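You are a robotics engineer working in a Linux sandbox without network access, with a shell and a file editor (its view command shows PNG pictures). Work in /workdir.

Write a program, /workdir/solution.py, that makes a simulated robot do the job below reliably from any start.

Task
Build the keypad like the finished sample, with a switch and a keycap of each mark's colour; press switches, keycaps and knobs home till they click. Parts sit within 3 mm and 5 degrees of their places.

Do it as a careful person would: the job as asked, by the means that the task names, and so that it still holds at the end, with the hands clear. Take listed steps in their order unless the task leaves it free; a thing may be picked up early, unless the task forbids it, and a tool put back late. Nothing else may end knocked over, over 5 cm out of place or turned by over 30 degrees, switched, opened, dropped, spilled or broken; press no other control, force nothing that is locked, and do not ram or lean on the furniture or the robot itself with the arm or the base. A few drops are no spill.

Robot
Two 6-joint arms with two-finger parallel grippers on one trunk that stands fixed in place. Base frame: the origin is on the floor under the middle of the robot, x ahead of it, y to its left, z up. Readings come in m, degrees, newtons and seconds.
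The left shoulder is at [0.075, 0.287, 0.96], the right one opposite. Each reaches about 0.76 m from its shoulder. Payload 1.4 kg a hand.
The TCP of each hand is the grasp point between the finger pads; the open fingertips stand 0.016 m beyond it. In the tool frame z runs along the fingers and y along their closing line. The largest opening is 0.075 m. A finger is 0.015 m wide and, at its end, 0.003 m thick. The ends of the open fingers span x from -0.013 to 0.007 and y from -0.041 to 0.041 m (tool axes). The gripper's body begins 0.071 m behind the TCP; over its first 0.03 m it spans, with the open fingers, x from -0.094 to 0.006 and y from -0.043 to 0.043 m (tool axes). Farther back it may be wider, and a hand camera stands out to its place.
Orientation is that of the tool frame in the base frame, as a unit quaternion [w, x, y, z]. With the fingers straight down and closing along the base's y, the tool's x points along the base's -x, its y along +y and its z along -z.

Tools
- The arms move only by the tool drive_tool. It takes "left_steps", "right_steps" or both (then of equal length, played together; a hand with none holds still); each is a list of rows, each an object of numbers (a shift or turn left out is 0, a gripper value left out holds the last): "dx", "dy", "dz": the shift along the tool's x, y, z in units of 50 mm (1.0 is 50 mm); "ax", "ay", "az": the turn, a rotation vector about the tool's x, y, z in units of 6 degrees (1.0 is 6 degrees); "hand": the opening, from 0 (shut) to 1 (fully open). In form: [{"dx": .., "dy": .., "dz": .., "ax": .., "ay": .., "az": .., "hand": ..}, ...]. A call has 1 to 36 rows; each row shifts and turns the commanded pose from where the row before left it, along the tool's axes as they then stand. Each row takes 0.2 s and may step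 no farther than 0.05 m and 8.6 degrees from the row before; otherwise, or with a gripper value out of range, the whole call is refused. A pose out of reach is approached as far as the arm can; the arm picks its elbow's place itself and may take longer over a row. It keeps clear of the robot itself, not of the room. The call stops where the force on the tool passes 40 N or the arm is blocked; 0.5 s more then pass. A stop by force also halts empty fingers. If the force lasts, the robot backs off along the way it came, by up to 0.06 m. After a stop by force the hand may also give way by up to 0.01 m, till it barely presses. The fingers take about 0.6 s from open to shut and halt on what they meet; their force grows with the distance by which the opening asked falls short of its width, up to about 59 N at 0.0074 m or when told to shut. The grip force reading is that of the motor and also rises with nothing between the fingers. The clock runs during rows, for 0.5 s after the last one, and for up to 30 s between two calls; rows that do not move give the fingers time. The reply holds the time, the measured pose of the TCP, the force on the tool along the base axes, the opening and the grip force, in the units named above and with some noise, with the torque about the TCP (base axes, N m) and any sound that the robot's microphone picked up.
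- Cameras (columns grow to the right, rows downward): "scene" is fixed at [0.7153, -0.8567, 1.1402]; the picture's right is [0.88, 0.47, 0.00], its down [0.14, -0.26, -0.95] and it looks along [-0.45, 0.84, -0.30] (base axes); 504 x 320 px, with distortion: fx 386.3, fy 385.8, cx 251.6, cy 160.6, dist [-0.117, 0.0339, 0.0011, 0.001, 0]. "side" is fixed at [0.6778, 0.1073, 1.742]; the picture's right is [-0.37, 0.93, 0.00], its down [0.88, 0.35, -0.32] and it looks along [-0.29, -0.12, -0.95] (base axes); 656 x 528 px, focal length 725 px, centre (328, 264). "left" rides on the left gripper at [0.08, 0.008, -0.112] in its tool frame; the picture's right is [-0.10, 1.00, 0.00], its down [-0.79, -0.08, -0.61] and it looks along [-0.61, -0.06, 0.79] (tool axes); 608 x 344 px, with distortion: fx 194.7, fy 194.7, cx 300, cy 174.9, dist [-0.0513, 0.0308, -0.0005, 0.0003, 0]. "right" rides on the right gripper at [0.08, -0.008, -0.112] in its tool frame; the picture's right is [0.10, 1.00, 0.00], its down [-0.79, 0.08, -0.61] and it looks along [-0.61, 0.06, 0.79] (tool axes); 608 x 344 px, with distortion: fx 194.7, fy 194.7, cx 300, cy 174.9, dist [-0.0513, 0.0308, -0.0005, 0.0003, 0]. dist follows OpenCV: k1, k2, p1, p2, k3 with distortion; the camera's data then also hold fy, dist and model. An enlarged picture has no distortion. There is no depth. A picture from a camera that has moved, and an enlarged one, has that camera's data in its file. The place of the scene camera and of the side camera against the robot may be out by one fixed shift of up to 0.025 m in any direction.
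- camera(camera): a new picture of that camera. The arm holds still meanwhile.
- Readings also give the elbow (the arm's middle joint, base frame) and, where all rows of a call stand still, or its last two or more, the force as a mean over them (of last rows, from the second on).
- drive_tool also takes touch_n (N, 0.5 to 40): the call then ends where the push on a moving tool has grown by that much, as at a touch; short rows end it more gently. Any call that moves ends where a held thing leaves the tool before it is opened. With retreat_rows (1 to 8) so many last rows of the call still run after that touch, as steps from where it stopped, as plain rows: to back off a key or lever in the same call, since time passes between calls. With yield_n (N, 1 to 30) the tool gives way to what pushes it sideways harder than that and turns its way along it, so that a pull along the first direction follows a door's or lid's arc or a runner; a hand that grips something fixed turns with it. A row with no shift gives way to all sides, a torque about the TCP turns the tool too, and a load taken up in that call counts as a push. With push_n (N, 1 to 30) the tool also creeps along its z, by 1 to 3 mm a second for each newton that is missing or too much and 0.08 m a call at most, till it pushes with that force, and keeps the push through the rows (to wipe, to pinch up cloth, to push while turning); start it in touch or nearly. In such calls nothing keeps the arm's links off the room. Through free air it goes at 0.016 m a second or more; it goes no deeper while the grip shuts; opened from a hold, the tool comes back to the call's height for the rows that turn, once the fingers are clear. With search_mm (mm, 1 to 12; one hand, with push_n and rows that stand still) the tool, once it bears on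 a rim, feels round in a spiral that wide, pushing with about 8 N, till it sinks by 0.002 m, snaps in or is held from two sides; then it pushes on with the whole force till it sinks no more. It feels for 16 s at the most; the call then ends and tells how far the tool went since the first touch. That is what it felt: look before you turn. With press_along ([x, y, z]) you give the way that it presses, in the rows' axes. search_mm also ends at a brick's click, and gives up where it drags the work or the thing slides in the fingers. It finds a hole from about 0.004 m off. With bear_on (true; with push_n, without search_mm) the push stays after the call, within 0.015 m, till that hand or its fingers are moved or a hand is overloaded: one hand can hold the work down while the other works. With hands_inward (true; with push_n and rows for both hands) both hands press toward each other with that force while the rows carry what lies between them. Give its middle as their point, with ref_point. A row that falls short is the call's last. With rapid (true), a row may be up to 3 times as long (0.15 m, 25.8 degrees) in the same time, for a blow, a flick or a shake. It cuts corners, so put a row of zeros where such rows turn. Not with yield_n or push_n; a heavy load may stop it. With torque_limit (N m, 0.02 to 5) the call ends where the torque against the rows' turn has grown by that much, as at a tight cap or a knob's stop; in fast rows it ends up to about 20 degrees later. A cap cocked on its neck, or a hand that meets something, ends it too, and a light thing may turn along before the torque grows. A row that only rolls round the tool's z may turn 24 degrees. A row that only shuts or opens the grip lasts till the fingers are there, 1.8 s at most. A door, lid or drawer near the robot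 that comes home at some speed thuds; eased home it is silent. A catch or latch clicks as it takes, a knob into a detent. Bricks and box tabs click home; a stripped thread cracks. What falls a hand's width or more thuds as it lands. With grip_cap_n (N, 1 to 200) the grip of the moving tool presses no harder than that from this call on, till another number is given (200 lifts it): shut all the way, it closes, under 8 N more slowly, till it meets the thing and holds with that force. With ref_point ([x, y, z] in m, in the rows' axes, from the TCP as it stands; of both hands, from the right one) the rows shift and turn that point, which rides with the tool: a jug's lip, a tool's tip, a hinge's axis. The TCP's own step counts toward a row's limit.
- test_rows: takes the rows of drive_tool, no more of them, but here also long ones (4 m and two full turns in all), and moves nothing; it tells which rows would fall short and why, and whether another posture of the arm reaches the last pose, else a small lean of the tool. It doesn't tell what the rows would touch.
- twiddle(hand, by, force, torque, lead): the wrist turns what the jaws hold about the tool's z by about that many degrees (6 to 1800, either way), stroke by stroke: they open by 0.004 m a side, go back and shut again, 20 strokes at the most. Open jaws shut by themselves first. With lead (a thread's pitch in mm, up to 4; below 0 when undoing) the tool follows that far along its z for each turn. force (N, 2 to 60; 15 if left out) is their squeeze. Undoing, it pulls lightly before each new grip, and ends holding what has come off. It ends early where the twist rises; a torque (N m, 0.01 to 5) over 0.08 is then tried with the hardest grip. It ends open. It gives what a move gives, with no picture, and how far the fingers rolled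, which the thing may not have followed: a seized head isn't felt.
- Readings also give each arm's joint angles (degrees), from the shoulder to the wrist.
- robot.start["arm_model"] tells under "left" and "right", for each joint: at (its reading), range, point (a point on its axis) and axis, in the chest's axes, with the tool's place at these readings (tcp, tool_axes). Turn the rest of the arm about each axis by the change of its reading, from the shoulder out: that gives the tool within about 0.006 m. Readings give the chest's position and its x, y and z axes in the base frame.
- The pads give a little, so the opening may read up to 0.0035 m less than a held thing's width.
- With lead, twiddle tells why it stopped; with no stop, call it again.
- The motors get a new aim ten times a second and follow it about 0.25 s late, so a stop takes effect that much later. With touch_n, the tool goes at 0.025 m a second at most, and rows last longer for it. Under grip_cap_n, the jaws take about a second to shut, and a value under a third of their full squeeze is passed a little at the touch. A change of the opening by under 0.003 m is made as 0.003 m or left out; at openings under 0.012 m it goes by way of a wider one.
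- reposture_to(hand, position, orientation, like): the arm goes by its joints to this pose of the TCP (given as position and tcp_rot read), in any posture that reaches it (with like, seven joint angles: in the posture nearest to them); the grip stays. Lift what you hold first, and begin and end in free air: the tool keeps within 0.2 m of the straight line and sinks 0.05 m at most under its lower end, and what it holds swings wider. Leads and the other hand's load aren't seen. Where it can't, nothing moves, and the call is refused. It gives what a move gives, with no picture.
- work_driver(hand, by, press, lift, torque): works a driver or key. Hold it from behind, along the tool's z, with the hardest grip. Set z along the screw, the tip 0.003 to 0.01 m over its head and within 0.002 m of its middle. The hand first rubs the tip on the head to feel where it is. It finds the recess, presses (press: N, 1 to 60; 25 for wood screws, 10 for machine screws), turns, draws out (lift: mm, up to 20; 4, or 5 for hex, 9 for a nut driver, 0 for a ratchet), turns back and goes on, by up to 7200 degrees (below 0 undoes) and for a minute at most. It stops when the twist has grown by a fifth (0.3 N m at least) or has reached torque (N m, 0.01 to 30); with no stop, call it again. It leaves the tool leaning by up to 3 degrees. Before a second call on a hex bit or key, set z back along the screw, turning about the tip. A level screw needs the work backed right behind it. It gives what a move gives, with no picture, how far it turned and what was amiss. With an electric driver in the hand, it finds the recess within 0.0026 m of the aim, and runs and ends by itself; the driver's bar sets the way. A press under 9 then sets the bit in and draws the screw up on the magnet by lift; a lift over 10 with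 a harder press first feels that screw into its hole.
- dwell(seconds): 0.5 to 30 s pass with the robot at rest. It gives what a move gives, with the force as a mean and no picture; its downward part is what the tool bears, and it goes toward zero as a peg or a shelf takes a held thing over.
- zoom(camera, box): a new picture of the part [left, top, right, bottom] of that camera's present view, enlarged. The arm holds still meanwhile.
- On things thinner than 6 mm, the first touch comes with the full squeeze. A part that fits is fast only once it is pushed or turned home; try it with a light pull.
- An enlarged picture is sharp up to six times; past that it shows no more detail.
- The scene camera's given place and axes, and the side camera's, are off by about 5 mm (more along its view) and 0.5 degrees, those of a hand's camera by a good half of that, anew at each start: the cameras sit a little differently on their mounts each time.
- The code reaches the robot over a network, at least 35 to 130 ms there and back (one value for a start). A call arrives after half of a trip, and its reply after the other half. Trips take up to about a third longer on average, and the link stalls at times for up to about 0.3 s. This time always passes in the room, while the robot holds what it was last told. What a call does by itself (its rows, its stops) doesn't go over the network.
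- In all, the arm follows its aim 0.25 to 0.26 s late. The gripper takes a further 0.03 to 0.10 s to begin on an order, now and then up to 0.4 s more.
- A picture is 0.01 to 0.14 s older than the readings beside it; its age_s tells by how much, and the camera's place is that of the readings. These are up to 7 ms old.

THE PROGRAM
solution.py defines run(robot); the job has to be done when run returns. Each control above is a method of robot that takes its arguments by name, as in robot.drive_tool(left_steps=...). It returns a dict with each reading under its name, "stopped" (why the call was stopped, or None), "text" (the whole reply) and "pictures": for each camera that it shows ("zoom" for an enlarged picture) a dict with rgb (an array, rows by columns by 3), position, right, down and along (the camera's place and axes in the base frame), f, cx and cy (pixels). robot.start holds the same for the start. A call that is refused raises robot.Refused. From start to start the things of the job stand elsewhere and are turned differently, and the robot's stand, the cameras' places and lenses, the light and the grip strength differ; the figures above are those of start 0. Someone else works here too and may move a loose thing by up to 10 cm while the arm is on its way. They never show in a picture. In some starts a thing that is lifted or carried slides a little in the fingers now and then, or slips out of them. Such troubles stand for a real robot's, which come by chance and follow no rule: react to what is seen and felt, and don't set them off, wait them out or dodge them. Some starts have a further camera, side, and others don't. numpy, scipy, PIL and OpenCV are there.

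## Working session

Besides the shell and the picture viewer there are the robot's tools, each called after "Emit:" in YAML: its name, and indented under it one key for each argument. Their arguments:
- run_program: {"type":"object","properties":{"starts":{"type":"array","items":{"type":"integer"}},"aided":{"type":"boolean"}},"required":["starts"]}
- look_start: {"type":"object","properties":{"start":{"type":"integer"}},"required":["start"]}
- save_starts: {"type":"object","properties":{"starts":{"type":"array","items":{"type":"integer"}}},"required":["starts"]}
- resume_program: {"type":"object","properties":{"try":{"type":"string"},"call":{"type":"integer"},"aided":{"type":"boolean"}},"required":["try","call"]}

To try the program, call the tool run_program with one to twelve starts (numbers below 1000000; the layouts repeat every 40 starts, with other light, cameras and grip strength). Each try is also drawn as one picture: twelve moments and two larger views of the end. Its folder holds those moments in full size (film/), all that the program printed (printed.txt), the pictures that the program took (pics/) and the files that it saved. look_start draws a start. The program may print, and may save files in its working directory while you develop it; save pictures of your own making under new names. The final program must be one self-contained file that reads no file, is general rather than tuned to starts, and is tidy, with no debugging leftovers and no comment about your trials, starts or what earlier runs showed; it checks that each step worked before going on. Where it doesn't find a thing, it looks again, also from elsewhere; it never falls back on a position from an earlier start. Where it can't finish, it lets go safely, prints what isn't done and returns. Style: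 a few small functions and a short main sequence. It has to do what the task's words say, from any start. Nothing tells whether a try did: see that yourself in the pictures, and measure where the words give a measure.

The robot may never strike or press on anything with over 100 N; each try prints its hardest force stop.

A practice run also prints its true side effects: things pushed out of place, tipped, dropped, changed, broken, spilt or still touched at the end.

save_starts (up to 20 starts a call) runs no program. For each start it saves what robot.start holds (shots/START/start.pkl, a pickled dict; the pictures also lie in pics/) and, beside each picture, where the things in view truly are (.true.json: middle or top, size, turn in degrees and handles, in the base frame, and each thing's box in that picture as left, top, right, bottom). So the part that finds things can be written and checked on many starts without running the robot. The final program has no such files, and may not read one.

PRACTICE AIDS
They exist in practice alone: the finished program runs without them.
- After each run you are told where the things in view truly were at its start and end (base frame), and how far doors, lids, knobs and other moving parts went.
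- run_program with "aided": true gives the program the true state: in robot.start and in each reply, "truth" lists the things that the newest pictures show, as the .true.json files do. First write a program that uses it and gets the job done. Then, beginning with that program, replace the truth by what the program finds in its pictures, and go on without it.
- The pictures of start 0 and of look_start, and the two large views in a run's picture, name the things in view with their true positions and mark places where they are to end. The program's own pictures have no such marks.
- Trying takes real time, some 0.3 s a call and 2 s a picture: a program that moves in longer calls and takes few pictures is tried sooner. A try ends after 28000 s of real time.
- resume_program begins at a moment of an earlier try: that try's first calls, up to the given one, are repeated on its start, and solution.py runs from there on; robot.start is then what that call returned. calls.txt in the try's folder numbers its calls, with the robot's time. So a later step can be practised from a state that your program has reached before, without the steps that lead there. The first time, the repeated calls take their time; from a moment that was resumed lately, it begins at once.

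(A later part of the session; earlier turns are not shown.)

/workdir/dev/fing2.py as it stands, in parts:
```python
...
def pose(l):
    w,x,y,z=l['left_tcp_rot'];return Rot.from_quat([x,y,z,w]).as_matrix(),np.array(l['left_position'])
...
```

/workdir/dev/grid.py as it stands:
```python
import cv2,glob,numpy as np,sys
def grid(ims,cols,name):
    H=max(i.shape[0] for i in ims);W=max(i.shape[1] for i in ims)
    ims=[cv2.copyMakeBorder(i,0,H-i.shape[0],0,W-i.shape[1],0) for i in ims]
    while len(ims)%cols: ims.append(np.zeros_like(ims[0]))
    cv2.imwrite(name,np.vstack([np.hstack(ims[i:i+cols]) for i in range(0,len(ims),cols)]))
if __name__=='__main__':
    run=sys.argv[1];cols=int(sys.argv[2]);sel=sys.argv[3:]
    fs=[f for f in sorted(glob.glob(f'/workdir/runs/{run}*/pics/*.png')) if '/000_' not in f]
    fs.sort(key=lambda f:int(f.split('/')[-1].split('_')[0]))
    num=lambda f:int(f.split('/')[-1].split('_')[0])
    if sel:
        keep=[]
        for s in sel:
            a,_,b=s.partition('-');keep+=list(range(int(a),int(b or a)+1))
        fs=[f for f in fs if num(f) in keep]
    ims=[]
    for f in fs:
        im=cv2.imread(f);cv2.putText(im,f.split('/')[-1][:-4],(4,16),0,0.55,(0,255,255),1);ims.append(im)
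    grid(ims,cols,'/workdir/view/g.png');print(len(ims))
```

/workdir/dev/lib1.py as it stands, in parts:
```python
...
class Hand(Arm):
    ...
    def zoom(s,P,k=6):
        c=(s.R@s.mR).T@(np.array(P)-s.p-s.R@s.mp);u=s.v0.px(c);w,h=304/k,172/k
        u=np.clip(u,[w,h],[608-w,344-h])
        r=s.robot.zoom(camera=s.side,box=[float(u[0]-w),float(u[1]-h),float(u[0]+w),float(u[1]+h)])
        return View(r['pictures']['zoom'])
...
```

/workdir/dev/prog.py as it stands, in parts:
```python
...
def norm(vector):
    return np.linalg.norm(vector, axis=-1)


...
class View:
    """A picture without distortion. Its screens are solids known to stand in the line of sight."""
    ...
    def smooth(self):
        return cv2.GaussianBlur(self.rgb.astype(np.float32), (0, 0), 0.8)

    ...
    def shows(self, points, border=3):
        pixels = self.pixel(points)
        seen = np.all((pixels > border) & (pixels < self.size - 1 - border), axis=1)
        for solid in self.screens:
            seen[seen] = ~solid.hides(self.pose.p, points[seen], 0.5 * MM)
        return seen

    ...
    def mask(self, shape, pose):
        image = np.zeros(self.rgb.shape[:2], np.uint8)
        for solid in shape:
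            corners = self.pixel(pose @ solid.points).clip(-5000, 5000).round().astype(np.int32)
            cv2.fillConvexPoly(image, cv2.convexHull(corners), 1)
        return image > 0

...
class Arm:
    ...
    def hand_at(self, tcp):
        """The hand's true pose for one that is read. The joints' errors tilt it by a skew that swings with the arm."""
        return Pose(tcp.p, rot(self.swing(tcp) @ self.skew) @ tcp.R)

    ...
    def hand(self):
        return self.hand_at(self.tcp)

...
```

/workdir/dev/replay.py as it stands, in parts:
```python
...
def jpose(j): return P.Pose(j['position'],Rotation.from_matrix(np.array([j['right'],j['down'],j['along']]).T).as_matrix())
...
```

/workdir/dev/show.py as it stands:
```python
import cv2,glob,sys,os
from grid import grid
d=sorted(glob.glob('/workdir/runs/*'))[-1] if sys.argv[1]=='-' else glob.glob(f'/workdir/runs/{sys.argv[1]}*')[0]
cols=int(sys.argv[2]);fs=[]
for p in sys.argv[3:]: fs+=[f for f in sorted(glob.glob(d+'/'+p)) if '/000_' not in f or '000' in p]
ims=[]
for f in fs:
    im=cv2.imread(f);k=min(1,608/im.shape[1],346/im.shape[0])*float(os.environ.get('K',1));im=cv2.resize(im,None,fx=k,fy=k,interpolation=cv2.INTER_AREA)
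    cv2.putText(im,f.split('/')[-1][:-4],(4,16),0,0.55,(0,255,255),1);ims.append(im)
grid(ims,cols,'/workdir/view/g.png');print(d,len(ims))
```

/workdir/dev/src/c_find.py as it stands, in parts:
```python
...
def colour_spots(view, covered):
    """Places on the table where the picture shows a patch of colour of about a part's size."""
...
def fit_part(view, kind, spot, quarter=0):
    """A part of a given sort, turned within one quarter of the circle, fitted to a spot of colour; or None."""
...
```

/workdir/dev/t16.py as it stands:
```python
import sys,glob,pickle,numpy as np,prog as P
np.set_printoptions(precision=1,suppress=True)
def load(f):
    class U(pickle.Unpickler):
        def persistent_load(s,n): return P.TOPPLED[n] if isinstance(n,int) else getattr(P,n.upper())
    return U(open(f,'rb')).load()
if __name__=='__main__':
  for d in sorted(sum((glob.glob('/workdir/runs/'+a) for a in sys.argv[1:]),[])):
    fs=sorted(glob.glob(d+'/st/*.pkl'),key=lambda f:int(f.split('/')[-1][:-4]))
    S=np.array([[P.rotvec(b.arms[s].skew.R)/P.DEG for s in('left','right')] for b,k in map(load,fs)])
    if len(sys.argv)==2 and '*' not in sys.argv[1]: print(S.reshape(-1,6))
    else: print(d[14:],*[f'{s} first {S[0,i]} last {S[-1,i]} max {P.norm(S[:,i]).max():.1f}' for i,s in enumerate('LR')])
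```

View /workdir/view/g.png

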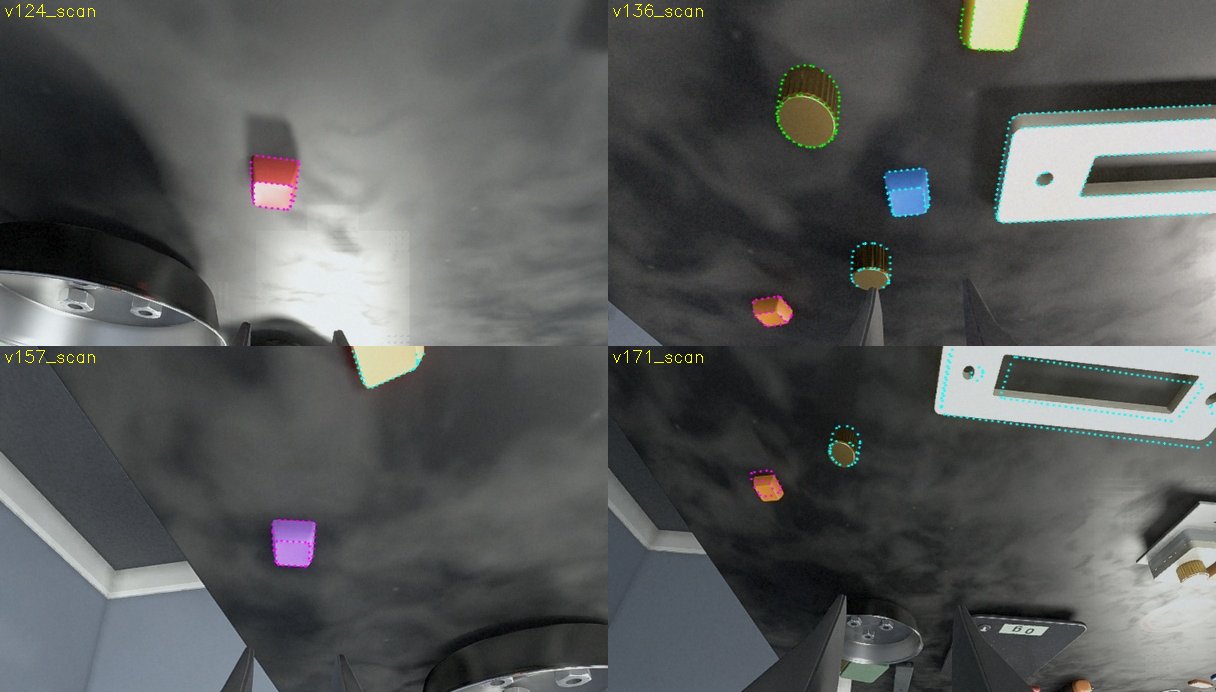

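```bash
cd /workdir; ls runs/037_start4023/pics | head -20; ls runs/037_start4023/pics | wc -l; cat runs/037_start4023/pics/$(ls runs/037_start4023/pics | grep json | sed -n 8p); grep -n "zoom" runs/037_start4023/calls.txt | sed -n '1,5p'; sed -n '468,476p' runs/037_start4023/calls.txt | cut -c1-160; cat dev/replay.py | head -40; du -sh runs; df -h /workdir | tail -1
```

```text
000_left.json
000_left.png
000_right.json
000_right.png
000_scene.json
000_scene.png
000_side.json
000_side.png
003_zoom.json
003_zoom.png
006_zoom.json
006_zoom.png
008_zoom.json
008_zoom.png
010_zoom.json
010_zoom.png
012_zoom.json
012_zoom.png
016_zoom.json
016_zoom.png
452
{"position": [0.3425, 0.1189, 1.0054], "right": [0.0953, 0.9951, 0.0252], "down": [0.5903, -0.0769, 0.8035], "along": [0.8015, -0.0617, -0.5947], "f": 1161.8, "cx": 305.1, "cy": 252.0, "age_s": 0.027}3:3 3.6 s zoom
5:5 9.7 s zoom
7:7 10.7 s zoom
9:9 11.8 s zoom
11:11 14.7 s zoom
468 812.9 s zoom
469 819.2 s drive_tool
470 823.4 s drive_tool
471 823.5 s zoom
472 826.5 s drive_tool
473 829.0 s drive_tool
474 829.1 s zoom
475 832.1 s drive_tool
476 832.2 s zoom
import sys,glob,json,pickle,numpy as np,cv2,prog as P
from scipy.spatial.transform import Rotation
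def jpose(j): return P.Pose(j['position'],Rotation.from_matrix(np.array([j['right'],j['down'],j['along']]).T).as_matrix())
def load(f):
    class U(pickle.Unpickler):
        def persistent_load(s,n): return getattr(P,n.upper())
    return U(open(f,'rb')).load()
def views(d):
    """(call, bench, step, view) for each zoom after the first snapshot"""
    calls=[int(l.split()[0]) for l in open(d+'/calls.txt') if l.strip().endswith('zoom')]
    fs=sorted(glob.glob(d+'/pics/*zoom.json'),key=lambda f:int(f.split('/')[-1].split('_')[0]))
    st=sorted(int(f.split('/')[-1][:-4]) for f in glob.glob(d+'/st/*.pkl'))
    cur=None
    for c,f in zip(calls,fs):
        s=[k for k in st if k<c]
        if not s: continue
        if cur!=s[-1]: cur=s[-1];b,k=load(d+f'/st/{cur}.pkl')
        j=json.load(open(f));j['rgb']=cv2.imread(f[:-4]+'png')[:,:,::-1].copy()
        yield c,b,k,j,f
4.9G	runs
/dev/vda        252G  6.6G   75G   9% /
```

```bash
cd /workdir; grep -v "see v\|take v\|press\|heard\|gripped\|inspect" runs/037_start4024/log.txt | cut -c1-230 | head -150
```

```text
  scan v001 10 []
  scan v002 11 []
  scan v003 13 []
  scan v004 15 []
  scan v005 16 []
  scan v006 16 []
case <[517.5  57.7 749.3] [ -1.1   1.4 -86.5]> {'case': np.float64(0.7716519236564636), 'sample': np.float64(0.8069002628326416)} sample <[531.8 317.3 759.3] [-0.1  0.9 92.6]> ['green', 'red', 'blue', 'yellow', 'purple', 'orange']
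   white bezel <[404.4  64.9 751.7] [-0.  -0.  92.8]> 0.61
   yellow switch <[413.2 -87.7 755. ] [ 0.   0.5 39.6]> 0.60
   green keycap <[ 518.2 -160.7  750.9] [-0.3  0.2 75.1]> 0.60
   yellow keycap <[565.1 126.3 751.1] [-0.2 -0.5 44.6]> 0.58
   blue switch <[454.5 158.4 753. ] [-0.1  0.2 21.8]> 0.50
   purple switch <[432.  379.6 758.7] [-0.5  0.5 40. ]> 0.71
   blue keycap <[430.3 200.3 759.5] [-0.6 -0.8 49.7]> 0.71
   orange switch <[452.4 252.7 761.4] [ 0.3 -0.1 51.8]> 0.60
   red switch <[391.9 276.2 752.7] [-0.1  0.   1.5]> 0.47
   green switch <[346.2 316.4 753. ] [ 0.2 -0.4 44.9]> 0.54
   white bezel <[ 671.2 -344.4  720.2] [ 8.8  9.8 87.2]> 0.36
   orange keycap <[409.1 -35.6 750.9] [-0.2  0.2 78.5]> 0.72
   red keycap <[470.6  27.9 751.2] [ 0.2 -0.5 21.4]> 0.68
   brass knob <[468.9 -56.7 749.4] [ 0.3 -0.4 -0.1]> 0.66
   brass knob <[ 467.8 -147.6  750.8] [-0.  -0.4 -0.1]> 0.63
   purple keycap <[ 389.9 -172.1  750.7] [ 0.5  0.7 54.4]> 0.52
left skew [[1.5, 6.2, 0.0], [2.6, 5.0, 0.0], [1.6, 4.9, 0.0], [1.1, 4.3, 0.0]] mount <[  83.7    5.3 -114. ] [-28.4 -31.3  91.8]>
right skew [[1.0, 3.9, 0.0], [1.7, 3.7, 0.0]] mount <[  85.6   -6.1 -116.5] [-30.5 -27.7  81.1]>
#### step 0 call 38
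site <[400. 270. 752.] [  -0.    -0.  -101.5]> case <[517.5  57.7 749.3] [ -1.1   1.4 -86.5]> t=60.4
  scan v007 16 []
site <[390. 270. 752.] [  0.    0.  -86.5]> case <[517.5  57.7 749.3] [ -1.1   1.4 -86.5]> t=72.6
  scan v008 16 []
  scan v009 16 []
  plan w18 blue keycap left cost 0.0  tilt 0 from <[422.2 191.8 756.6] [-0.  -0.2 48.1]> q0.71 to <[460. 320. 750.] [  0.   0. -90.]> STOP-OVER
site <[440. 290. 752.] [  0.    0.  -86.2]> case <[525.9  60.  753.7] [ -0.9   0.8 -86.1]> t=113.6
  scan v013 16 []
  scan v014 16 []
  scan v015 16 []
  scan v016 16 []
  scan v017 16 []
  scan v018 16 []
  scan v019 16 []
!! case: it is not where it was seen
site <[470. 160. 752.] [  0.    0.  -71.2]> case <[525.9  60.  753.7] [ -0.9   0.8 -86.1]> t=136.4
  scan v020 16 [(('keycap', 'blue'), False, <[459.8 313.7 748. ] [ 0.3  1.1 -0.3]>, np.float64(0.81))]
site <[390. 270. 752.] [  0.    0.  -87.4]> case <[520.6  53.  757.4] [ -0.3   0.1 -87.4]> t=142.9
  scan v021 16 [(('keycap', 'blue'), False, <[459.8 313.7 748. ] [ 0.3  1.1 -0.3]>, np.float64(0.81))]
site <[470. 170. 752.] [  0.    0.  -57.4]> case <[520.6  53.  757.4] [ -0.3   0.1 -87.4]> t=150.5
  scan v022 16 [(('keycap', 'blue'), False, <[459.8 313.7 748. ] [ 0.3  1.1 -0.3]>, np.float64(0.81)), (('keycap', 'blue'), 5, <[469.3 153.8 730.4] [ 0.9 -3.8 25.1]>, np.float64(0.75))]
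site <[470. 170. 752.] [  0.    0.  -57.4]> case <[520.6  53.  757.4] [ -0.3   0.1 -87.4]> t=157.1
  scan v023 16 [(('keycap', 'blue'), False, <[459.8 313.7 748. ] [ 0.3  1.1 -0.3]>, np.float64(0.81))]
  scan v024 16 [(('keycap', 'blue'), 4, <[450.2 313.2 746.5] [-0.8 -1.  -2. ]>, np.float64(0.37))]
  scan v025 16 [(('keycap', 'blue'), False, <[453.9 310.  755.8] [ 0.8  0.2 -0.7]>, np.float64(0.81))]
  scan v026 16 [(('keycap', 'blue'), False, <[457.4 319.4 752.8] [ 0.3 -0.9 -0.3]>, np.float64(0.56))]
  scan v027 16 [(('keycap', 'blue'), False, <[455.9 314.4 753. ] [ 0.  -0.2 -0.5]>, np.float64(0.72)), (('keycap', 'blue'), 4, <[460.6 157.6 750.3] [   6.1    0.3 -168.3]>, np.float64(0.43))]
  scan v028 16 [(('keycap', 'blue'), False, <[459.4 320.3 750. ] [ 0.1 -1.  -0.6]>, np.float64(0.59))]
  scan v029 16 [(('keycap', 'blue'), False, <[455.  309.2 755.8] [ 0.6  0.  -0.7]>, np.float64(0.8))]
!! case: it is not where it was seen
site <[440. 280. 752.] [  0.    0.  -86.4]> case <[523.5  57.1 751.4] [  0.1   1.1 -86.4]> t=188.2
  scan v030 16 [(('keycap', 'blue'), False, <[455.  309.2 755.8] [ 0.6  0.  -0.7]>, np.float64(0.8))]
site <[440. 280. 752.] [  0.    0.  -86.4]> case <[523.5  57.1 751.4] [  0.1   1.1 -86.4]> t=192.5
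  scan v031 16 [(('keycap', 'blue'), False, <[461.2 319.4 753.2] [ 0.4 -0.4 -0.5]>, np.float64(0.67))]
  scan v032 16 [(('keycap', 'blue'), False, <[459.6 318.9 750.7] [-0.1 -0.9 -0.7]>, np.float64(0.54))]
  scan v033 16 [(('keycap', 'blue'), False, <[465.4 325.4 754.2] [ 0.2 -0.1 -0.1]>, np.float64(0.72))]
  scan v034 16 [(('keycap', 'blue'), False, <[461.6 317.9 752.9] [ 1.1 -0.8 -1. ]>, np.float64(0.78))]
  scan v035 16 [(('keycap', 'blue'), False, <[461.6 317.9 752.9] [ 1.1 -0.8 -1. ]>, np.float64(0.78))]
  scan v036 16 [(('keycap', 'blue'), False, <[455.8 320.8 754.3] [ 0.7 -0.5  0.9]>, 0.87)]
  scan v037 16 [(('keycap', 'blue'), False, <[462.7 319.9 753.2] [ 0.2 -0.4 -0.2]>, np.float64(0.69))]
!! case: it is not where it was seen
site <[470. 170. 752.] [  0.    0.  -56.3]> case <[520.   56.7 749.7] [  0.2   0.8 -86.3]> t=223.8
  scan v038 17 [(('keycap', 'blue'), False, <[457.1 308.8 757.7] [ 0.6  0.2 -0.3]>, np.float64(0.77)), (('keycap', 'blue'), 5, <[469.3 154.4 731.6] [ 1.1 -4.1 25. ]>, np.float64(0.72))]
site <[390. 270. 752.] [  0.    0.  -87.3]> case <[521.5  54.1 757.5] [ -0.1   0.2 -87.3]> t=227.4
  scan v039 17 [(('keycap', 'blue'), False, <[457.1 308.8 757.7] [ 0.6  0.2 -0.3]>, np.float64(0.77)), (('keycap', 'blue'), 5, <[469.3 154.4 731.6] [ 1.1 -4.1 25. ]>, np.float64(0.72))]
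site <[390. 270. 752.] [  0.    0.  -87.3]> case <[521.5  54.1 757.5] [ -0.1   0.2 -87.3]> t=233.6
  scan v040 17 [(('keycap', 'blue'), 5, <[469.3 154.4 731.6] [ 1.1 -4.1 25. ]>, np.float64(0.72)), (('keycap', 'blue'), False, <[459.6 324.4 750.8] [ 0.3 -0.5  0.3]>, np.float64(0.8))]
  scan v041 17 [(('keycap', 'blue'), 5, <[469.3 154.4 731.6] [ 1.1 -4.1 25. ]>, np.float64(0.72)), (('keycap', 'blue'), False, <[463.6 325.3 752.8] [-0.4  0.1 87.7]>, np.float64(0.77))]
  scan v042 17 [(('keycap', 'blue'), 5, <[469.3 154.4 731.6] [ 1.1 -4.1 25. ]>, np.float64(0.72)), (('keycap', 'blue'), False, <[459.7 323.1 751.4] [-0.2 -0.5 -0.6]>, np.float64(0.69))]
  plan w16 green switch left cost 0.0  tilt 0 from <[363.6 327.6 752.2] [  0.5   0.  -44. ]> q0.72 to <[510. 180. 750.] [ 0.  0. 30.]> STOP-OVER
site <[390. 270. 752.] [  0.    0.  -87.3]> case <[521.5  54.1 757.5] [ -0.1   0.2 -87.3]> t=271.9
  scan v046 17 []
  scan v047 15 []
  scan v048 16 []
  scan v049 16 []
  scan v050 16 []
  scan v051 16 []
  plan w16 red switch left cost 0.0  tilt 0 from <[386.3 264.4 754.3] [0.2 0.5 2. ]> q0.68 to <[470. 390. 750.] [  0.   0. -90.]> STOP-OVER
site <[390. 280. 752.] [  0.    0.  -87.3]> case <[521.5  54.1 757.5] [ -0.1   0.2 -87.3]> t=316.1
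  scan v054 16 []
  plan w16 purple switch left cost 0.0  tilt 4 from <[429.7 383.6 754. ] [  0.1   0.6 -48.5]> q0.67 to <[480. 220. 750.] [  0.   0. -90.]> STOP-OVER
== green switch t=343.6 real 342
  scan v058 16 []
  plan w16 green switch left cost 0.8  tilt 8 from <[506.9 182.6 754.5] [  0.2   0.4 -60.4]> q0.66 to <[-47.6   0.    9.4] [0. 0. 0.]> 
   SLID <[0.6 0.1 1. ] [0.1 0.5 0.1]>
  POKE
#### step 1 call 217
== red switch t=406.9 real 380
  scan v073 15 []
  plan w16 red switch left cost 1.3  tilt 12 from <[472.1 389.3 756.4] [0.8 0.2 0.4]> q0.63 to <[-28.6   0.    9.4] [0. 0. 0.]> 
   SLID <[0.5 0.  1.4] [-0.   0.7 -0. ]>
  POKE
#### step 2 call 255
== blue switch t=472.6 real 422
  scan v088 14 []
  plan w16 blue switch left cost 2.4  tilt 16 from <[459.3 160.1 755.4] [  0.5   0.2 -64.4]> q0.64 to <[-9.5  0.   9.4] [0. 0. 0.]> 
  POKE
#### step 3 call 297
== yellow switch t=546.6 real 469
  scan v105 13 []
  plan w16 yellow switch left cost 3.2  tilt 20 from <[400.1 -95.2 758.7] [ -0.4   0.2 -53.5]> q0.75 to <[9.5 0.  9.4] [0. 0. 0.]> 
  POKE
#### step 4 call 337
== purple switch t=614.9 real 510
  scan v121 12 []
  plan w16 purple switch left cost 5.0  tilt 24 from <[480.3 222.9 757.6] [-0. -0. -1.]> q0.48 to <[28.6  0.   9.4] [0. 0. 0.]> 
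   SLID <[ 2.1 -0.   0.1] [ 0.3 -0.9 -0.3]>
  POKE
#### step 5 call 373
== orange switch t=678.3 real 550
  scan v135 12 []
  plan w16 orange switch left cost 5.9  tilt 24 from <[445.2 246.6 758.6] [  0.2   0.3 -38.6]> q0.76 to <[47.6  0.   9.4] [0. 0. 0.]> 
  POKE
#### step 6 call 409
== green keycap t=742.4 real 592
  scan v149 11 []
  plan w18 green keycap right cost 3.8  tilt 4 from <[ 509.5 -159.1  752.6] [ -0.5  -1.3 -15.4]> q0.60 to <[ 370. -100.  750.] [  0.   0. -60.]> STOP-OVER
  scan v152 11 []
  scan v153 11 []
  plan w18 green keycap left cost 1.2  tilt 12 from <[ 362.6 -120.5  754.9] [ -0.1  -0.7 -55.9]> q0.62 to <[-47.6   0.   20.4] [0. 0. 0.]> 
#### step 7 call 452
== red keycap t=823.7 real 635
  scan v162 10 []
  plan w18 red keycap left cost 1.2  tilt 12 from <[454.2  19.9 756.7] [  0.1  -0.1 -63.1]> q0.69 to <[-28.6   0.   20.4] [0. 0. 0.]> 
!! red keycap: it is not where it was seen
== red keycap t=834.0 real 641
  scan v163 10 [(('keycap', 'red'), False, <[469.7 -23.1 758.5] [-0.  -0.7 27.3]>, np.float64(0.76))]
  scan v164 10 [(('keycap', 'red'), False, <[470.2 -25.6 754.5] [-0.1 -0.8 27.3]>, np.float64(0.71))]
  plan w18 red keycap left cost 2.4  tilt 16 from <[470.2 -25.6 754.5] [-0.1 -0.8 27.3]> q0.71 to <[-28.6   0.   20.4] [0. 0. 0.]> 
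#### step 8 call 483
== blue keycap t=881.2 real 679
  scan v173 9 [(('keycap', 'blue'), False, <[463.  322.3 754.5] [-0.3 -0.  -0. ]>, np.float64(0.68))]
  plan w18 blue keycap left cost 3.1  tilt 16 from <[463.  322.3 754.5] [ -0.2  -0.3 -90. ]> q0.68 to <[-9.5  0.  20.4] [0. 0. 0.]> 
#### step 9 call 508
== yellow keycap t=920.9 real 709
  scan v183 8 []
  plan w18 yellow keycap left cost 4.6  tilt 24 from <[573.7 123.1 757.5] [  0.1  -1.6 -44.8]> q0.79 to <[ 9.5  0.  20.4] [0. 0. 0.]> 
#### step 10 call 533
== purple keycap t=960.9 real 737
  scan v193 7 []
  plan w18 purple keycap left cost 7.4  tilt 28 from <[ 375.7 -193.3  758.2] [  0.1  -1.6 -30.9]> q0.85 to <[28.6  0.  20.4] [0. 0. 0.]> 
   SLID <[0.6 0.4 1.6] [-0.   0.6  0.2]>
#### step 11 call 558
== orange keycap t=1003.7 real 767
```

```bash
cd /workdir; sed -n '/step 12/,$p' runs/037_start4024/log.txt | cut -c1-210 | head -150
```

```text
#### step 12 call 585
== white bezel t=1046.1 real 795
  plan w48 white bezel left cost 1.2  tilt 12 from <[403.3  65.4 754.2] [  0.5  -1.2 -87.2]> q0.73 to <[ 0.  0. 14.] [0. 0. 0.]> 
   take v214 q0.89 tip [-40.6   0.2  19.5] lean 0.1
   take v215 q0.90 tip [-38.9   0.2   3.7] lean 0.2
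   take v216 q0.94 tip [-40.1   0.6   2.6] lean 0.1
  gripped 46.7 lag [-2.5 -2.2 -4.9]
   see v217 W case q0.67 lean 3.2 held q0.80 d[0.1 0.1 0.2] rel <[-44.5  22.   35.4] [ 2.1  1.7 -0.6]> rim 19.4
  SHORT left h n: row 2 (row 2: the arm can't take that pose from this posture; short by 0.012 m and 0.0 degrees)
   see v218  case q0.46 lean 3.2 held q0.80 d[0.2 0.1 1.1] rel <[-45.6  20.1  26.3] [ 1.7  1.8 -0.5]> rim 19.4
  STOP stopped in row 1 (left hand): the force on the tool passed its limit at 40 N (the readings are from after the stop); the commanded pose is now the measured one
  STOP stopped in row 4 (left hand): the force on the tool passed its limit at 40 N (the readings are from after the stop); the commanded pose is now the measured one
  SHORT left h n: row 4 (row 4: the arm can't take that pose from this posture; short by 0.026 m and 2.0 degrees)
!! white bezel: it is out of reach this way
  STOP stopped in row 4 (left hand): the force on the tool passed its limit at 40 N (the readings are from after the stop); the commanded pose is now the measured one
  STOP stopped in row 4 (left hand): the force on the tool passed its limit at 40 N (the readings are from after the stop); the commanded pose is now the measured one
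  OFF AIM left (<[400.5 100.7 826.4] [115.2 120.4 -14.4]>, <[403.9 100.2 831.2] [114.8 119.7 -14.4]>) <[401.7 101.7 829.6] [115.  119.9 -14.4]> ['time_s: 1080.0', 'stops so far: 4, the hardest at 40 N']
site <[390. 270. 752.] [  0.    0.  -86.8]> case <[544.7   0.7 775.3] [ -3.3  -1.3 -86.8]> t=1088.7
  scan v219 6 [(('bezel', 'white'), False, <[404.4  63.3 751.6] [  0.    0.  -87.3]>, 1.0)]
site <[390. 270. 752.] [  0.    0.  -86.8]> case <[544.7   0.7 775.3] [ -3.3  -1.3 -86.8]> t=1092.4
!! case: the case is not where it was seen
  scan v220 4 [(('bezel', 'white'), False, <[404.4  63.3 751.6] [  0.    0.  -87.3]>, 1.0)]
site <[390. 270. 752.] [  0.   0. -87.]> case <[517.4  52.7 755.4] [  0.2   0.5 -87. ]> t=1105.1
  scan v221 4 [(('bezel', 'white'), False, <[404.4  63.3 751.6] [  0.    0.  -87.3]>, 1.0)]
site <[390. 270. 752.] [  0.   0. -87.]> case <[517.4  52.7 755.4] [  0.2   0.5 -87. ]> t=1112.8
   see v222 W case q0.78 lean 0.8
  plan w6 grey case left cost 0.8  tilt 10 from <[515.6 128.5 755.2] [0.6 0.6 3.3]> q1.00 to <[386.  345.9 752. ] [0. 0. 3.]> STOP-OVER
   take v223 q0.77 tip [-4.6  0.8 35.7] lean 0.9
   take v224 q0.82 tip [-3.9  0.1 18.2] lean 0.6
  gripped 5.1 lag [-1.6 -0.2 -4.1]
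   SLID <[1.2 0.5 1. ] [ 0.8 -0.1  0.8]>
   carried v225 [0.34, 0.83, 0.82, 0.82, 0.83, 0.83, 0.47, 0.82, 0.36, 0.37] <[506.4 134.9 786.2] [3.2 2.8 4.4]>
   carried v226 [0.8] <[379.5 351.  807.6] [1.6 1.6 3.2]>
   see v227 W case q0.82 lean 0.7
site None case <[385.9 275.1 755.8] [ -0.6   0.5 -87.5]> t=1149.0
== white bezel t=1149.0 real 876
  plan w48 white bezel left cost 0.0  tilt 0 from <[400.6  61.8 750.1] [ -0.1   0.5 -87.2]> q0.82 to <[ 0.  0. 14.] [0. 0. 0.]> 
   take v228 q0.85 tip [-18.7  -1.1  18. ] lean 0.2
   take v229 q0.81 tip [-19.7  -0.4   2.2] lean 0.6
  gripped 47.0 lag [-0.9  1.5 -2.6]
   see v230 W case q0.68 lean 0.3 held q0.74 d[0.4 0.1 0.5] rel <[-3.3 48.3 42.1] [-1.1 -0.  -0.2]> rim 19.4
   see v231  case q0.72 lean 0.3 held q0.83 d[0.5 0.1 0.6] rel <[-0.9  0.6 31.8] [-0.2 -0.3  0.1]> rim 19.4
   see v232  case q0.73 lean 0.3 held q0.82 d[0.4 0.1 0.6] rel <[ 0.6 -0.2 24.3] [-0.3  0.1 -0.1]> rim 19.4
   press 4
  inspect v233 <[-0.3 -0.1  1.7] [-0.2  0.3 -0. ]> q0.94
#### step 13 call 662
== brass knob t=1188.0 real 900
  scan v234 2 []
  scan v235 2 []
  scan v236 2 []
  plan w20 brass knob left cost 2.8  tilt 16 from <[456.2 -70.3 754.4] [ -1.1  -0.9 -45. ]> q0.77 to <[-76.   0.  22.] [0. 0. 0.]> 
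   take v237 q0.74 tip [-5.7  2.  24.5] lean 1.1
   take v238 q0.71 tip [-3.3  0.4  7.5] lean 1.1
   take v239 q0.77 tip [-4.4  0.5  5. ] lean 1.1
  gripped 18.4 lag [-1.1  0.1 -3.4]
   see v240 W case q0.76 lean 0.5 held q0.97 d[0.2 0.1 0.1] rel <[ 7.1 -7.7 28.8] [-0.4  0.3  0.2]> rim 11.4
   see v241  case q0.75 lean 0.8 held q0.90 d[ 0.4  0.  -0.1] rel <[-2.5 -2.1 22.4] [-0.2  0.6  0.4]> rim 11.4
   see v242  case q0.75 lean 0.7 held q0.93 d[ 0.3  0.  -0. ] rel <[-0.5  0.  15.6] [-0.3  0.2 -0.2]> rim 11.4
   press 9
  heard snap
   press 16
   see v243  case q0.72 lean 0.8
  inspect v244 <[ 0.3  0.1 -0.7] [-0.8  1.2  0. ]> q0.85
#### step 14 call 693
== brass knob t=1256.1 real 947
  scan v245 1 []
  plan w20 brass knob right cost 3.2  tilt 12 from <[ 462.9 -144.9  751.3] [-0.6 -0.3 -0.1]> q0.78 to <[370. 100. 750.] [0. 0. 0.]> STOP-OVER
   take v246 q0.69 tip [-5.4 -1.6 19. ] lean 1.2
   take v247 q0.67 tip [-4.4 -0.3  5.1] lean 1.1
  gripped 18.8 lag [-0.5 -0.3 -1.8]
  scan v248 1 []
  plan w20 brass knob left cost 0.0  tilt 0 from <[371.7  75.6 750.3] [-0.7 -1.1  0. ]> q0.79 to <[76.  0. 22.] [0. 0. 0.]> 
   take v249 q0.74 tip [-3.7  0.4 24. ] lean 0.9
   take v250 q0.68 tip [-5.5 -0.6  6.5] lean 1.0
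  gripped 18.5 lag [-0.5  0.  -2.2]
  STOP stopped in row 6 (left hand): the held thing left the tool; the commanded pose is now the measured one
!! brass knob: it slipped out of the fingers
== brass knob t=1308.1 real 976
  scan v251 2 [(('knob', 'brass'), 6, <[371.6  50.7 750.3] [ -1.2  -1.1 -91.4]>, np.float64(0.49))]
  scan v252 2 [(('knob', 'brass'), 6, <[363.5  56.7 749.5] [  -2.5    0.4 -179.7]>, 0.71)]
  scan v253 2 [(('knob', 'brass'), 6, <[374.1  51.4 750.3] [ -0.6  -0.2 -90. ]>, 0.77)]
  scan v254 2 [(('knob', 'brass'), 6, <[361.6  55.1 743.4] [ -0.1  -0.2 -89.8]>, 0.69)]
  plan w20 brass knob left cost 0.6 TOPPLED6 tilt 20 from <[361.6  55.1 743.4] [ -0.1  -0.2 -89.8]> q0.69 to <[450. 160. 757.] [  0. -64.   0.]> STOP-OVER
   take v255 q0.72 tip [-5.   1.6 22.6] lean 0.4
   take v256 q0.76 tip [-6.1  1.6  6.3] lean 0.4
  gripped 18.6 lag [-1.7  0.3 -2.5]
  scan v257 2 [(('knob', 'brass'), False, <[444.6 159.3 749.6] [ 0.7 -0.4  0. ]>, 0.7)]
  plan w20 brass knob left cost 0.0  tilt 0 from <[444.6 159.3 749.6] [ 0.7 -0.4  0. ]> q0.70 to <[76.  0. 22.] [0. 0. 0.]> 
   take v258 q0.74 tip [-7.9  1.1 23.1] lean 0.8
   take v259 q0.55 tip [-5.6  1.4  6.4] lean 1.1
  gripped 18.5 lag [-1.   0.2 -3.3]
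   see v260 W case q0.77 lean 0.9 held q0.75 d[ 0.3 -0.1  0.1] rel <[ 4.2 -5.1 35.4] [-1.   1.5  0.7]> rim 11.4
   see v261  case q0.84 lean 0.9 held q0.77 d[ 0.3 -0.1  0. ] rel <[ 0.5 -1.2 24.1] [ 0.1  0.5 -0. ]> rim 11.4
   see v262  case q0.90 lean 0.5 held q0.73 d[ 0.4 -0.1 -0. ] rel <[ 0.4 -0.9 15.1] [-1.1 -1.3  0.2]> rim 11.4
   press 9
   press 16
  heard snap
   press 22
   see v263  case q0.83 lean 0.8
  inspect v264 <[ 0.3 -0.2 -2.4] [ 0.1  3.3 -0. ]> q0.77
END {'calls': 504, 'relay': 8, 'setbacks': {'case: it is not where it was seen': 3, 'red keycap: it is not where it was seen': 1, 'white bezel: it is out of reach this way': 1, 'case: the case is not where it w
```

```bash
cd /workdir/dev; K=1 python3 show.py 037_start4024 2 'v212*' 'v216*' 'v217*' 'v218*' 'v219*' 'v230*'; sed -n '585,606p' ../runs/037_start4024/calls.txt
```

```text
/workdir/runs/037_start4024 6
585 1046.2 s zoom
586 1049.4 s drive_tool
587 1049.5 s zoom
588 1050.9 s drive_tool
589 1053.5 s drive_tool
590 1053.6 s zoom
591 1056.7 s drive_tool
592 1056.8 s zoom
593 1059.9 s drive_tool
594 1060.0 s zoom
595 1061.5 s drive_tool
596 1063.8 s drive_tool
597 1068.2 s drive_tool
598 1068.3 s zoom
599 1069.8 s drive_tool
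600 1070.4 s zoom
601 1071.3 s drive_tool
602 1072.6 s drive_tool
603 1073.9 s drive_tool
604 1075.2 s drive_tool
605 1079.2 s drive_tool
606 1080.0 s reposture_to
```

View /workdir/view/g.png

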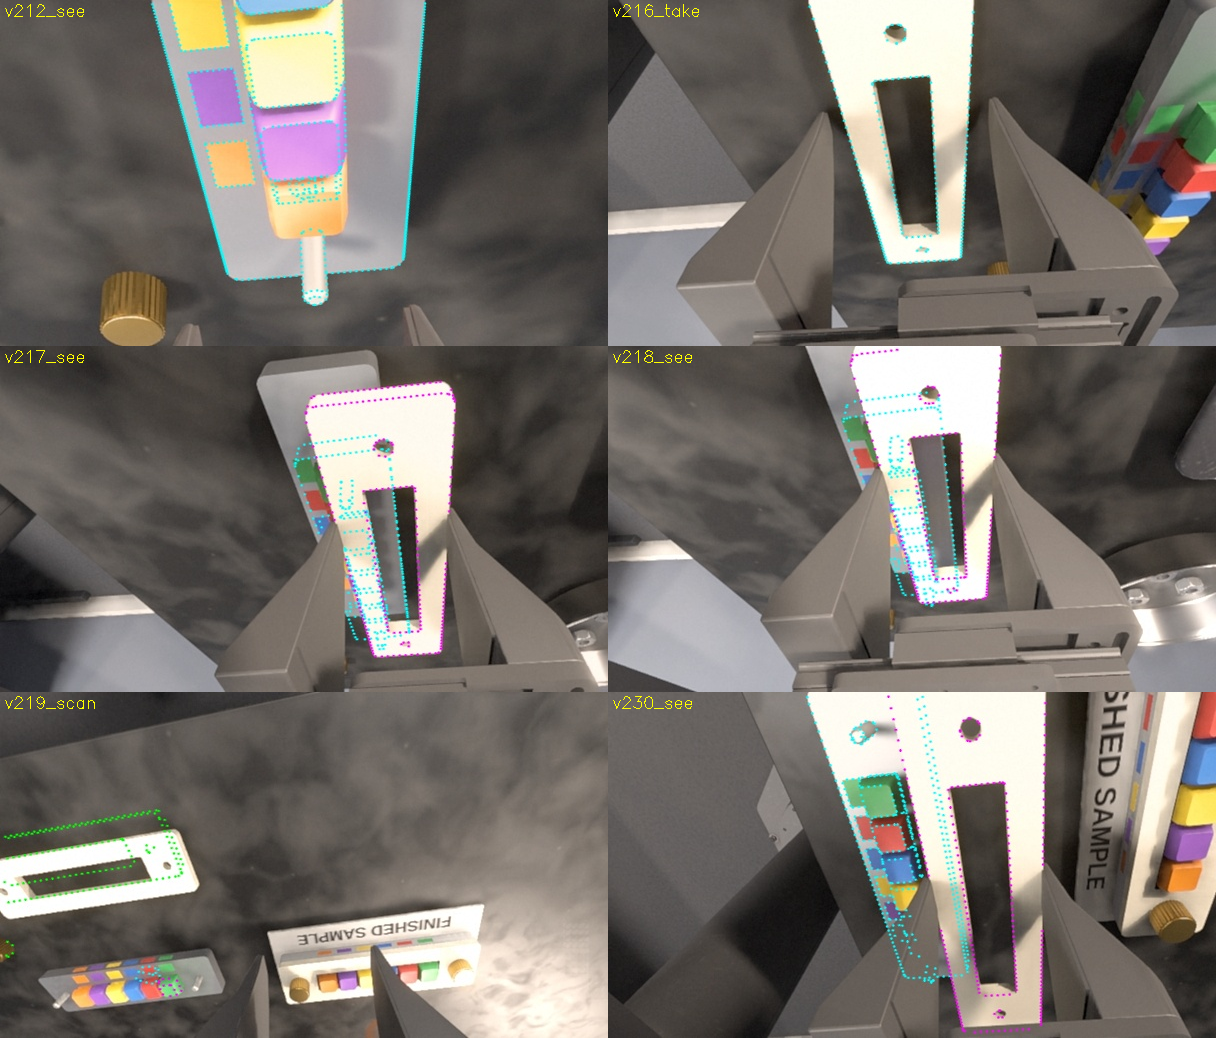

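```bash
cd /workdir/dev; cat > t18.py <<'EOF'
# hue statistics of warm parts against clipping
import sys,glob,json,pickle,numpy as np,cv2,prog as P
from replay import jpose
from t16 import load
out=[]
for d in sum((sorted(glob.glob('/workdir/runs/'+a)) for a in sys.argv[2:]),[]):
    calls=[int(l.split()[0]) for l in open(d+'/calls.txt') if l.strip().endswith('zoom')]
    fs=sorted(glob.glob(d+'/pics/*zoom.json'),key=lambda f:int(f.split('/')[-1].split('_')[0]))
    st=sorted(int(f.split('/')[-1][:-4]) for f in glob.glob(d+'/st/*.pkl'))
    if not st: continue
    B={k:load(d+f'/st/{k}.pkl')[0] for k in st}
    for c,f in zip(calls,fs):
        j=json.load(open(f))
        if j['f']>650: continue
        b=B[max([k for k in st if k<c],default=st[0])]
        j['rgb']=cv2.imread(f[:-4]+'png')[:,:,::-1].copy();cam=jpose(j)
        arm=min(b.arms.values(),key=lambda a:P.norm((cam@a.mount.inv).p-P.BASES[a.side]-[.3,0,0]))
        tcp=cam@arm.mount.inv;hand=arm.hand_at(tcp);v=P.View(j,hand@arm.mount)
        for p in b.loose:
            if p.colour in('red','orange','yellow','brass') and v.shows(p.pose.p[None],5)[0]:
                spots=getattr(v,'spots',None)
                if spots is None: spots=v.spots=P.colour_spots(v,np.zeros(v.rgb.shape[:2],bool))
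                for s in spots:
                    if P.norm((s-p.pose.p)[:2])<.018:
                        q=P.fit_part(v,p.kind,s)
                        if q and q.quality>.55:
                            m=v.mask(q.kind.shape,q.pose)&np.isfinite(v.hues);L=v.smooth[m].max(1)
                            out.append((d[14:],c,p.kind.name,p.colour,v.hue(q.kind.shape,q.pose),float(np.mean(L<=240)),int(m.sum()),np.median(v.smooth[m],0).round().tolist()))
                        break
pickle.dump(out,open(sys.argv[1],'wb'))
EOF
(OMP_NUM_THREADS=1 timeout 550 python3 t18.py h1.pkl '037_*' & OMP_NUM_THREADS=1 timeout 550 python3 t18.py h2.pkl '033_*' '032_*' '031_*' '030_*'; wait)
python3 - <<'EOF'
import pickle,numpy as np,glob
o=sum((pickle.load(open(f,'rb')) for f in glob.glob('/workdir/dev/h[12].pkl')),[])
print(len(o))
for k in ('switch','keycap','knob'):
  for c in ('red','orange','yellow','brass'):
    for lo,hi in((0,.05),(.05,.15),(.15,.4),(.4,1.1)):
        h=[r[4] for r in o if r[2]==k and r[3]==c and lo<=r[5]<hi]
        if h: print(k,c,(lo,hi),len(h),np.percentile(h,[0,5,50,95,100]).round(1))
for r in o:
    if r[3]=='orange' and r[4]>33 or r[3]=='red' and r[4]>11 or r[3]=='yellow' and r[4]<42: print(r)
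EOF
```

```text
680
switch red (0.15, 0.4) 1 [4.1 4.1 4.1 4.1 4.1]
switch red (0.4, 1.1) 56 [2.5 3.  3.5 5.  5.6]
switch orange (0.4, 1.1) 77 [26.2 26.9 28.8 32.5 35.7]
switch yellow (0.4, 1.1) 54 [44.8 46.3 48.9 52.1 53.4]
keycap red (0.15, 0.4) 21 [2.6 3.  3.6 4.1 6.6]
keycap red (0.4, 1.1) 57 [  2.1   2.4   3.3   4.4 218.4]
keycap orange (0.15, 0.4) 21 [24.7 25.6 27.3 30.  30. ]
keycap orange (0.4, 1.1) 63 [22.1 24.9 26.7 31.9 34.8]
keycap yellow (0.15, 0.4) 8 [47.4 47.5 48.  49.4 49.5]
keycap yellow (0.4, 1.1) 88 [26.2 27.8 47.8 55.4 58.3]
knob brass (0.4, 1.1) 234 [34.  37.5 38.8 39.9 40.6]
('037_start3018', 19, 'switch', 'orange', 35.71942138671875, 0.46407185628742514, 334, [243.0, 203.0, 134.0])
('037_start4023', 153, 'switch', 'orange', 33.69921875, 1.0, 1567, [199.0, 144.0, 86.0])
('037_start4023', 516, 'keycap', 'yellow', 27.704017639160156, 1.0, 645, [163.0, 95.0, 27.0])
('037_start4023', 518, 'keycap', 'yellow', 26.21368408203125, 1.0, 316, [151.0, 90.0, 31.0])
('037_start4023', 521, 'keycap', 'yellow', 28.090087890625, 0.6013745704467354, 291, [228.0, 146.0, 73.0])
('037_start4023', 524, 'keycap', 'yellow', 34.6199951171875, 1.0, 417, [204.0, 151.0, 88.0])
('037_start4023', 527, 'keycap', 'yellow', 27.776016235351562, 1.0, 431, [194.0, 110.0, 36.0])
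('037_start4023', 536, 'keycap', 'yellow', 28.453155517578125, 1.0, 510, [182.0, 121.0, 54.0])
('037_start4023', 538, 'keycap', 'yellow', 29.629302978515625, 1.0, 241, [204.0, 137.0, 72.0])
('037_start4023', 563, 'keycap', 'yellow', 27.447250366210938, 1.0, 457, [194.0, 110.0, 36.0])
('037_start4023', 567, 'keycap', 'yellow', 28.757911682128906, 0.6805555555555556, 288, [223.0, 146.0, 71.0])
('037_start4023', 570, 'keycap', 'yellow', 26.384765625, 1.0, 311, [153.0, 94.0, 31.0])
('037_start4023', 572, 'keycap', 'yellow', 27.8331298828125, 1.0, 654, [177.0, 104.0, 31.0])
('037_start4023', 574, 'keycap', 'yellow', 34.758949279785156, 1.0, 410, [207.0, 156.0, 96.0])
('037_start4023', 578, 'keycap', 'yellow', 28.310867309570312, 0.9422680412371134, 485, [211.0, 137.0, 58.0])
('037_start4023', 580, 'keycap', 'yellow', 29.207672119140625, 1.0, 225, [195.0, 130.0, 72.0])
('037_start4023', 645, 'keycap', 'yellow', 30.52569580078125, 1.0, 1463, [216.0, 149.0, 72.0])
('037_start4026', 114, 'keycap', 'red', 218.4307861328125, 1.0, 691, [58.0, 113.0, 204.0])
('037_start4027', 21, 'switch', 'orange', 34.77379608154297, 1.0, 485, [191.0, 146.0, 89.0])
('037_start4027', 348, 'keycap', 'orange', 34.802978515625, 1.0, 1373, [212.0, 157.0, 92.0])Traceback (most recent call last):
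  File "/workdir/dev/t18.py", line 18, in <module>
    tcp=cam@arm.mount.inv;hand=arm.hand_at(tcp);v=P.View(j,hand@arm.mount)
                               ~~~~~~~~~~~^^^^^
  File "/workdir/dev/prog.py", line 607, in hand_at
    return Pose(tcp.p, rot(self.swing(tcp) @ self.skew) @ tcp.R)
                           ~~~~~~~~~~~~~~~~^~~~~~~~~~~
ValueError: matmul: Input operand 1 does not have enough dimensions (has 0, gufunc core with signature (n?,k),(k,m?)->(n?,m?) requires 1)
```

```bash
cd /workdir; grep -n -B8 -A8 '!!' runs/037_start4025/log.txt | cut -c1-210 | head -60; for d in runs/037*; do echo $d $(tail -1 $d/log.txt | cut -c1-330); done
```

```text
34-  gripped 14.4 lag [-1.1  0.1 -1.5]
35-site <[430. 330. 752.] [ 0.   0.  97.2]> case <[567.6  75.  760.2] [ 0.1 -0.6 82.2]> t=105.1
36-  scan v012 15 []
37-  plan w16 blue switch left cost 0.0  tilt 0 from <[403.4 377.7 753.8] [  0.5   0.4 -79.1]> q0.71 to <[520. 180. 750.] [  0.   0. -90.]> STOP-OVER
38-   take v013 q0.87 tip [-7.9 -1.8 23.7] lean 1.1
39-   take v014 q0.84 tip [-5.8  1.4  4.5] lean 1.2
40-  gripped 14.4 lag [-1.3 -0.  -1.5]
41-site <[420. 330. 752.] [ 0.   0.  97.2]> case <[567.6  75.  760.2] [ 0.1 -0.6 82.2]> t=128.6
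42:!! case: the case is not where it was seen
43-  scan v015 15 [(('switch', 'blue'), False, <[521.8 179.6 751.8] [ -0.   -0.  -90.2]>, 1.0)]
44-site <[430. 330. 752.] [ 0.   0.  90.6]> case <[609.8  31.9 754.9] [-0.1  0.8 90.6]> t=136.5
45-  scan v016 15 [(('switch', 'blue'), False, <[521.8 179.6 751.8] [ -0.   -0.  -90.2]>, 1.0)]
46-site <[430. 330. 752.] [ 0.   0.  90.6]> case <[609.8  31.9 754.9] [-0.1  0.8 90.6]> t=143.8
47-   see v017 W case q0.92 lean 0.9
48-  plan w6 grey case left cost 3.1  tilt 30 from <[605.3 100.8 754.6] [ -0.8   0.3 -14.5]> q1.00 to <[429.2 406.  752. ] [  0.    0.  -14.4]> STOP-OVER
49-   take v018 q0.85 tip [-1.7 -0.5 37. ] lean 0.9
50-   take v019 q0.81 tip [-2.4  0.1 17.7] lean 1.0
runs/037_start3018 END {'calls': 434, 'relay': 8, 'poke': 6, 'setbacks': {}}
runs/037_start4021 END {'calls': 401, 'poke': 6, 'relay': 5, 'setbacks': {}}
runs/037_start4023 END {'calls': 461, 'relay': 9, 'poke': 6, 'setbacks': {'orange keycap: it is not to be seen': 2, 'Not done: orange keycap': 1}}
runs/037_start4024 END {'calls': 504, 'relay': 8, 'setbacks': {'case: it is not where it was seen': 3, 'red keycap: it is not where it was seen': 1, 'white bezel: it is out of reach this way': 1, 'case: the case is not where it was seen': 1, 'brass knob: it slipped out of the fingers': 1}, 'poke': 6, 'short': 2, 'stops': 5, 'offaim': 1}
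runs/037_start4025 END {'calls': 420, 'relay': 7, 'setbacks': {'case: the case is not where it was seen': 1}, 'poke': 6}
runs/037_start4026 END {'calls': 371, 'poke': 6, 'relay': 2, 'setbacks': {}}
runs/037_start4027 END {'calls': 321, 'poke': 6, 'relay': 1, 'setbacks': {}}
runs/037_start4028 END {'calls': 376, 'relay': 5, 'poke': 5, 'setbacks': {}}
```

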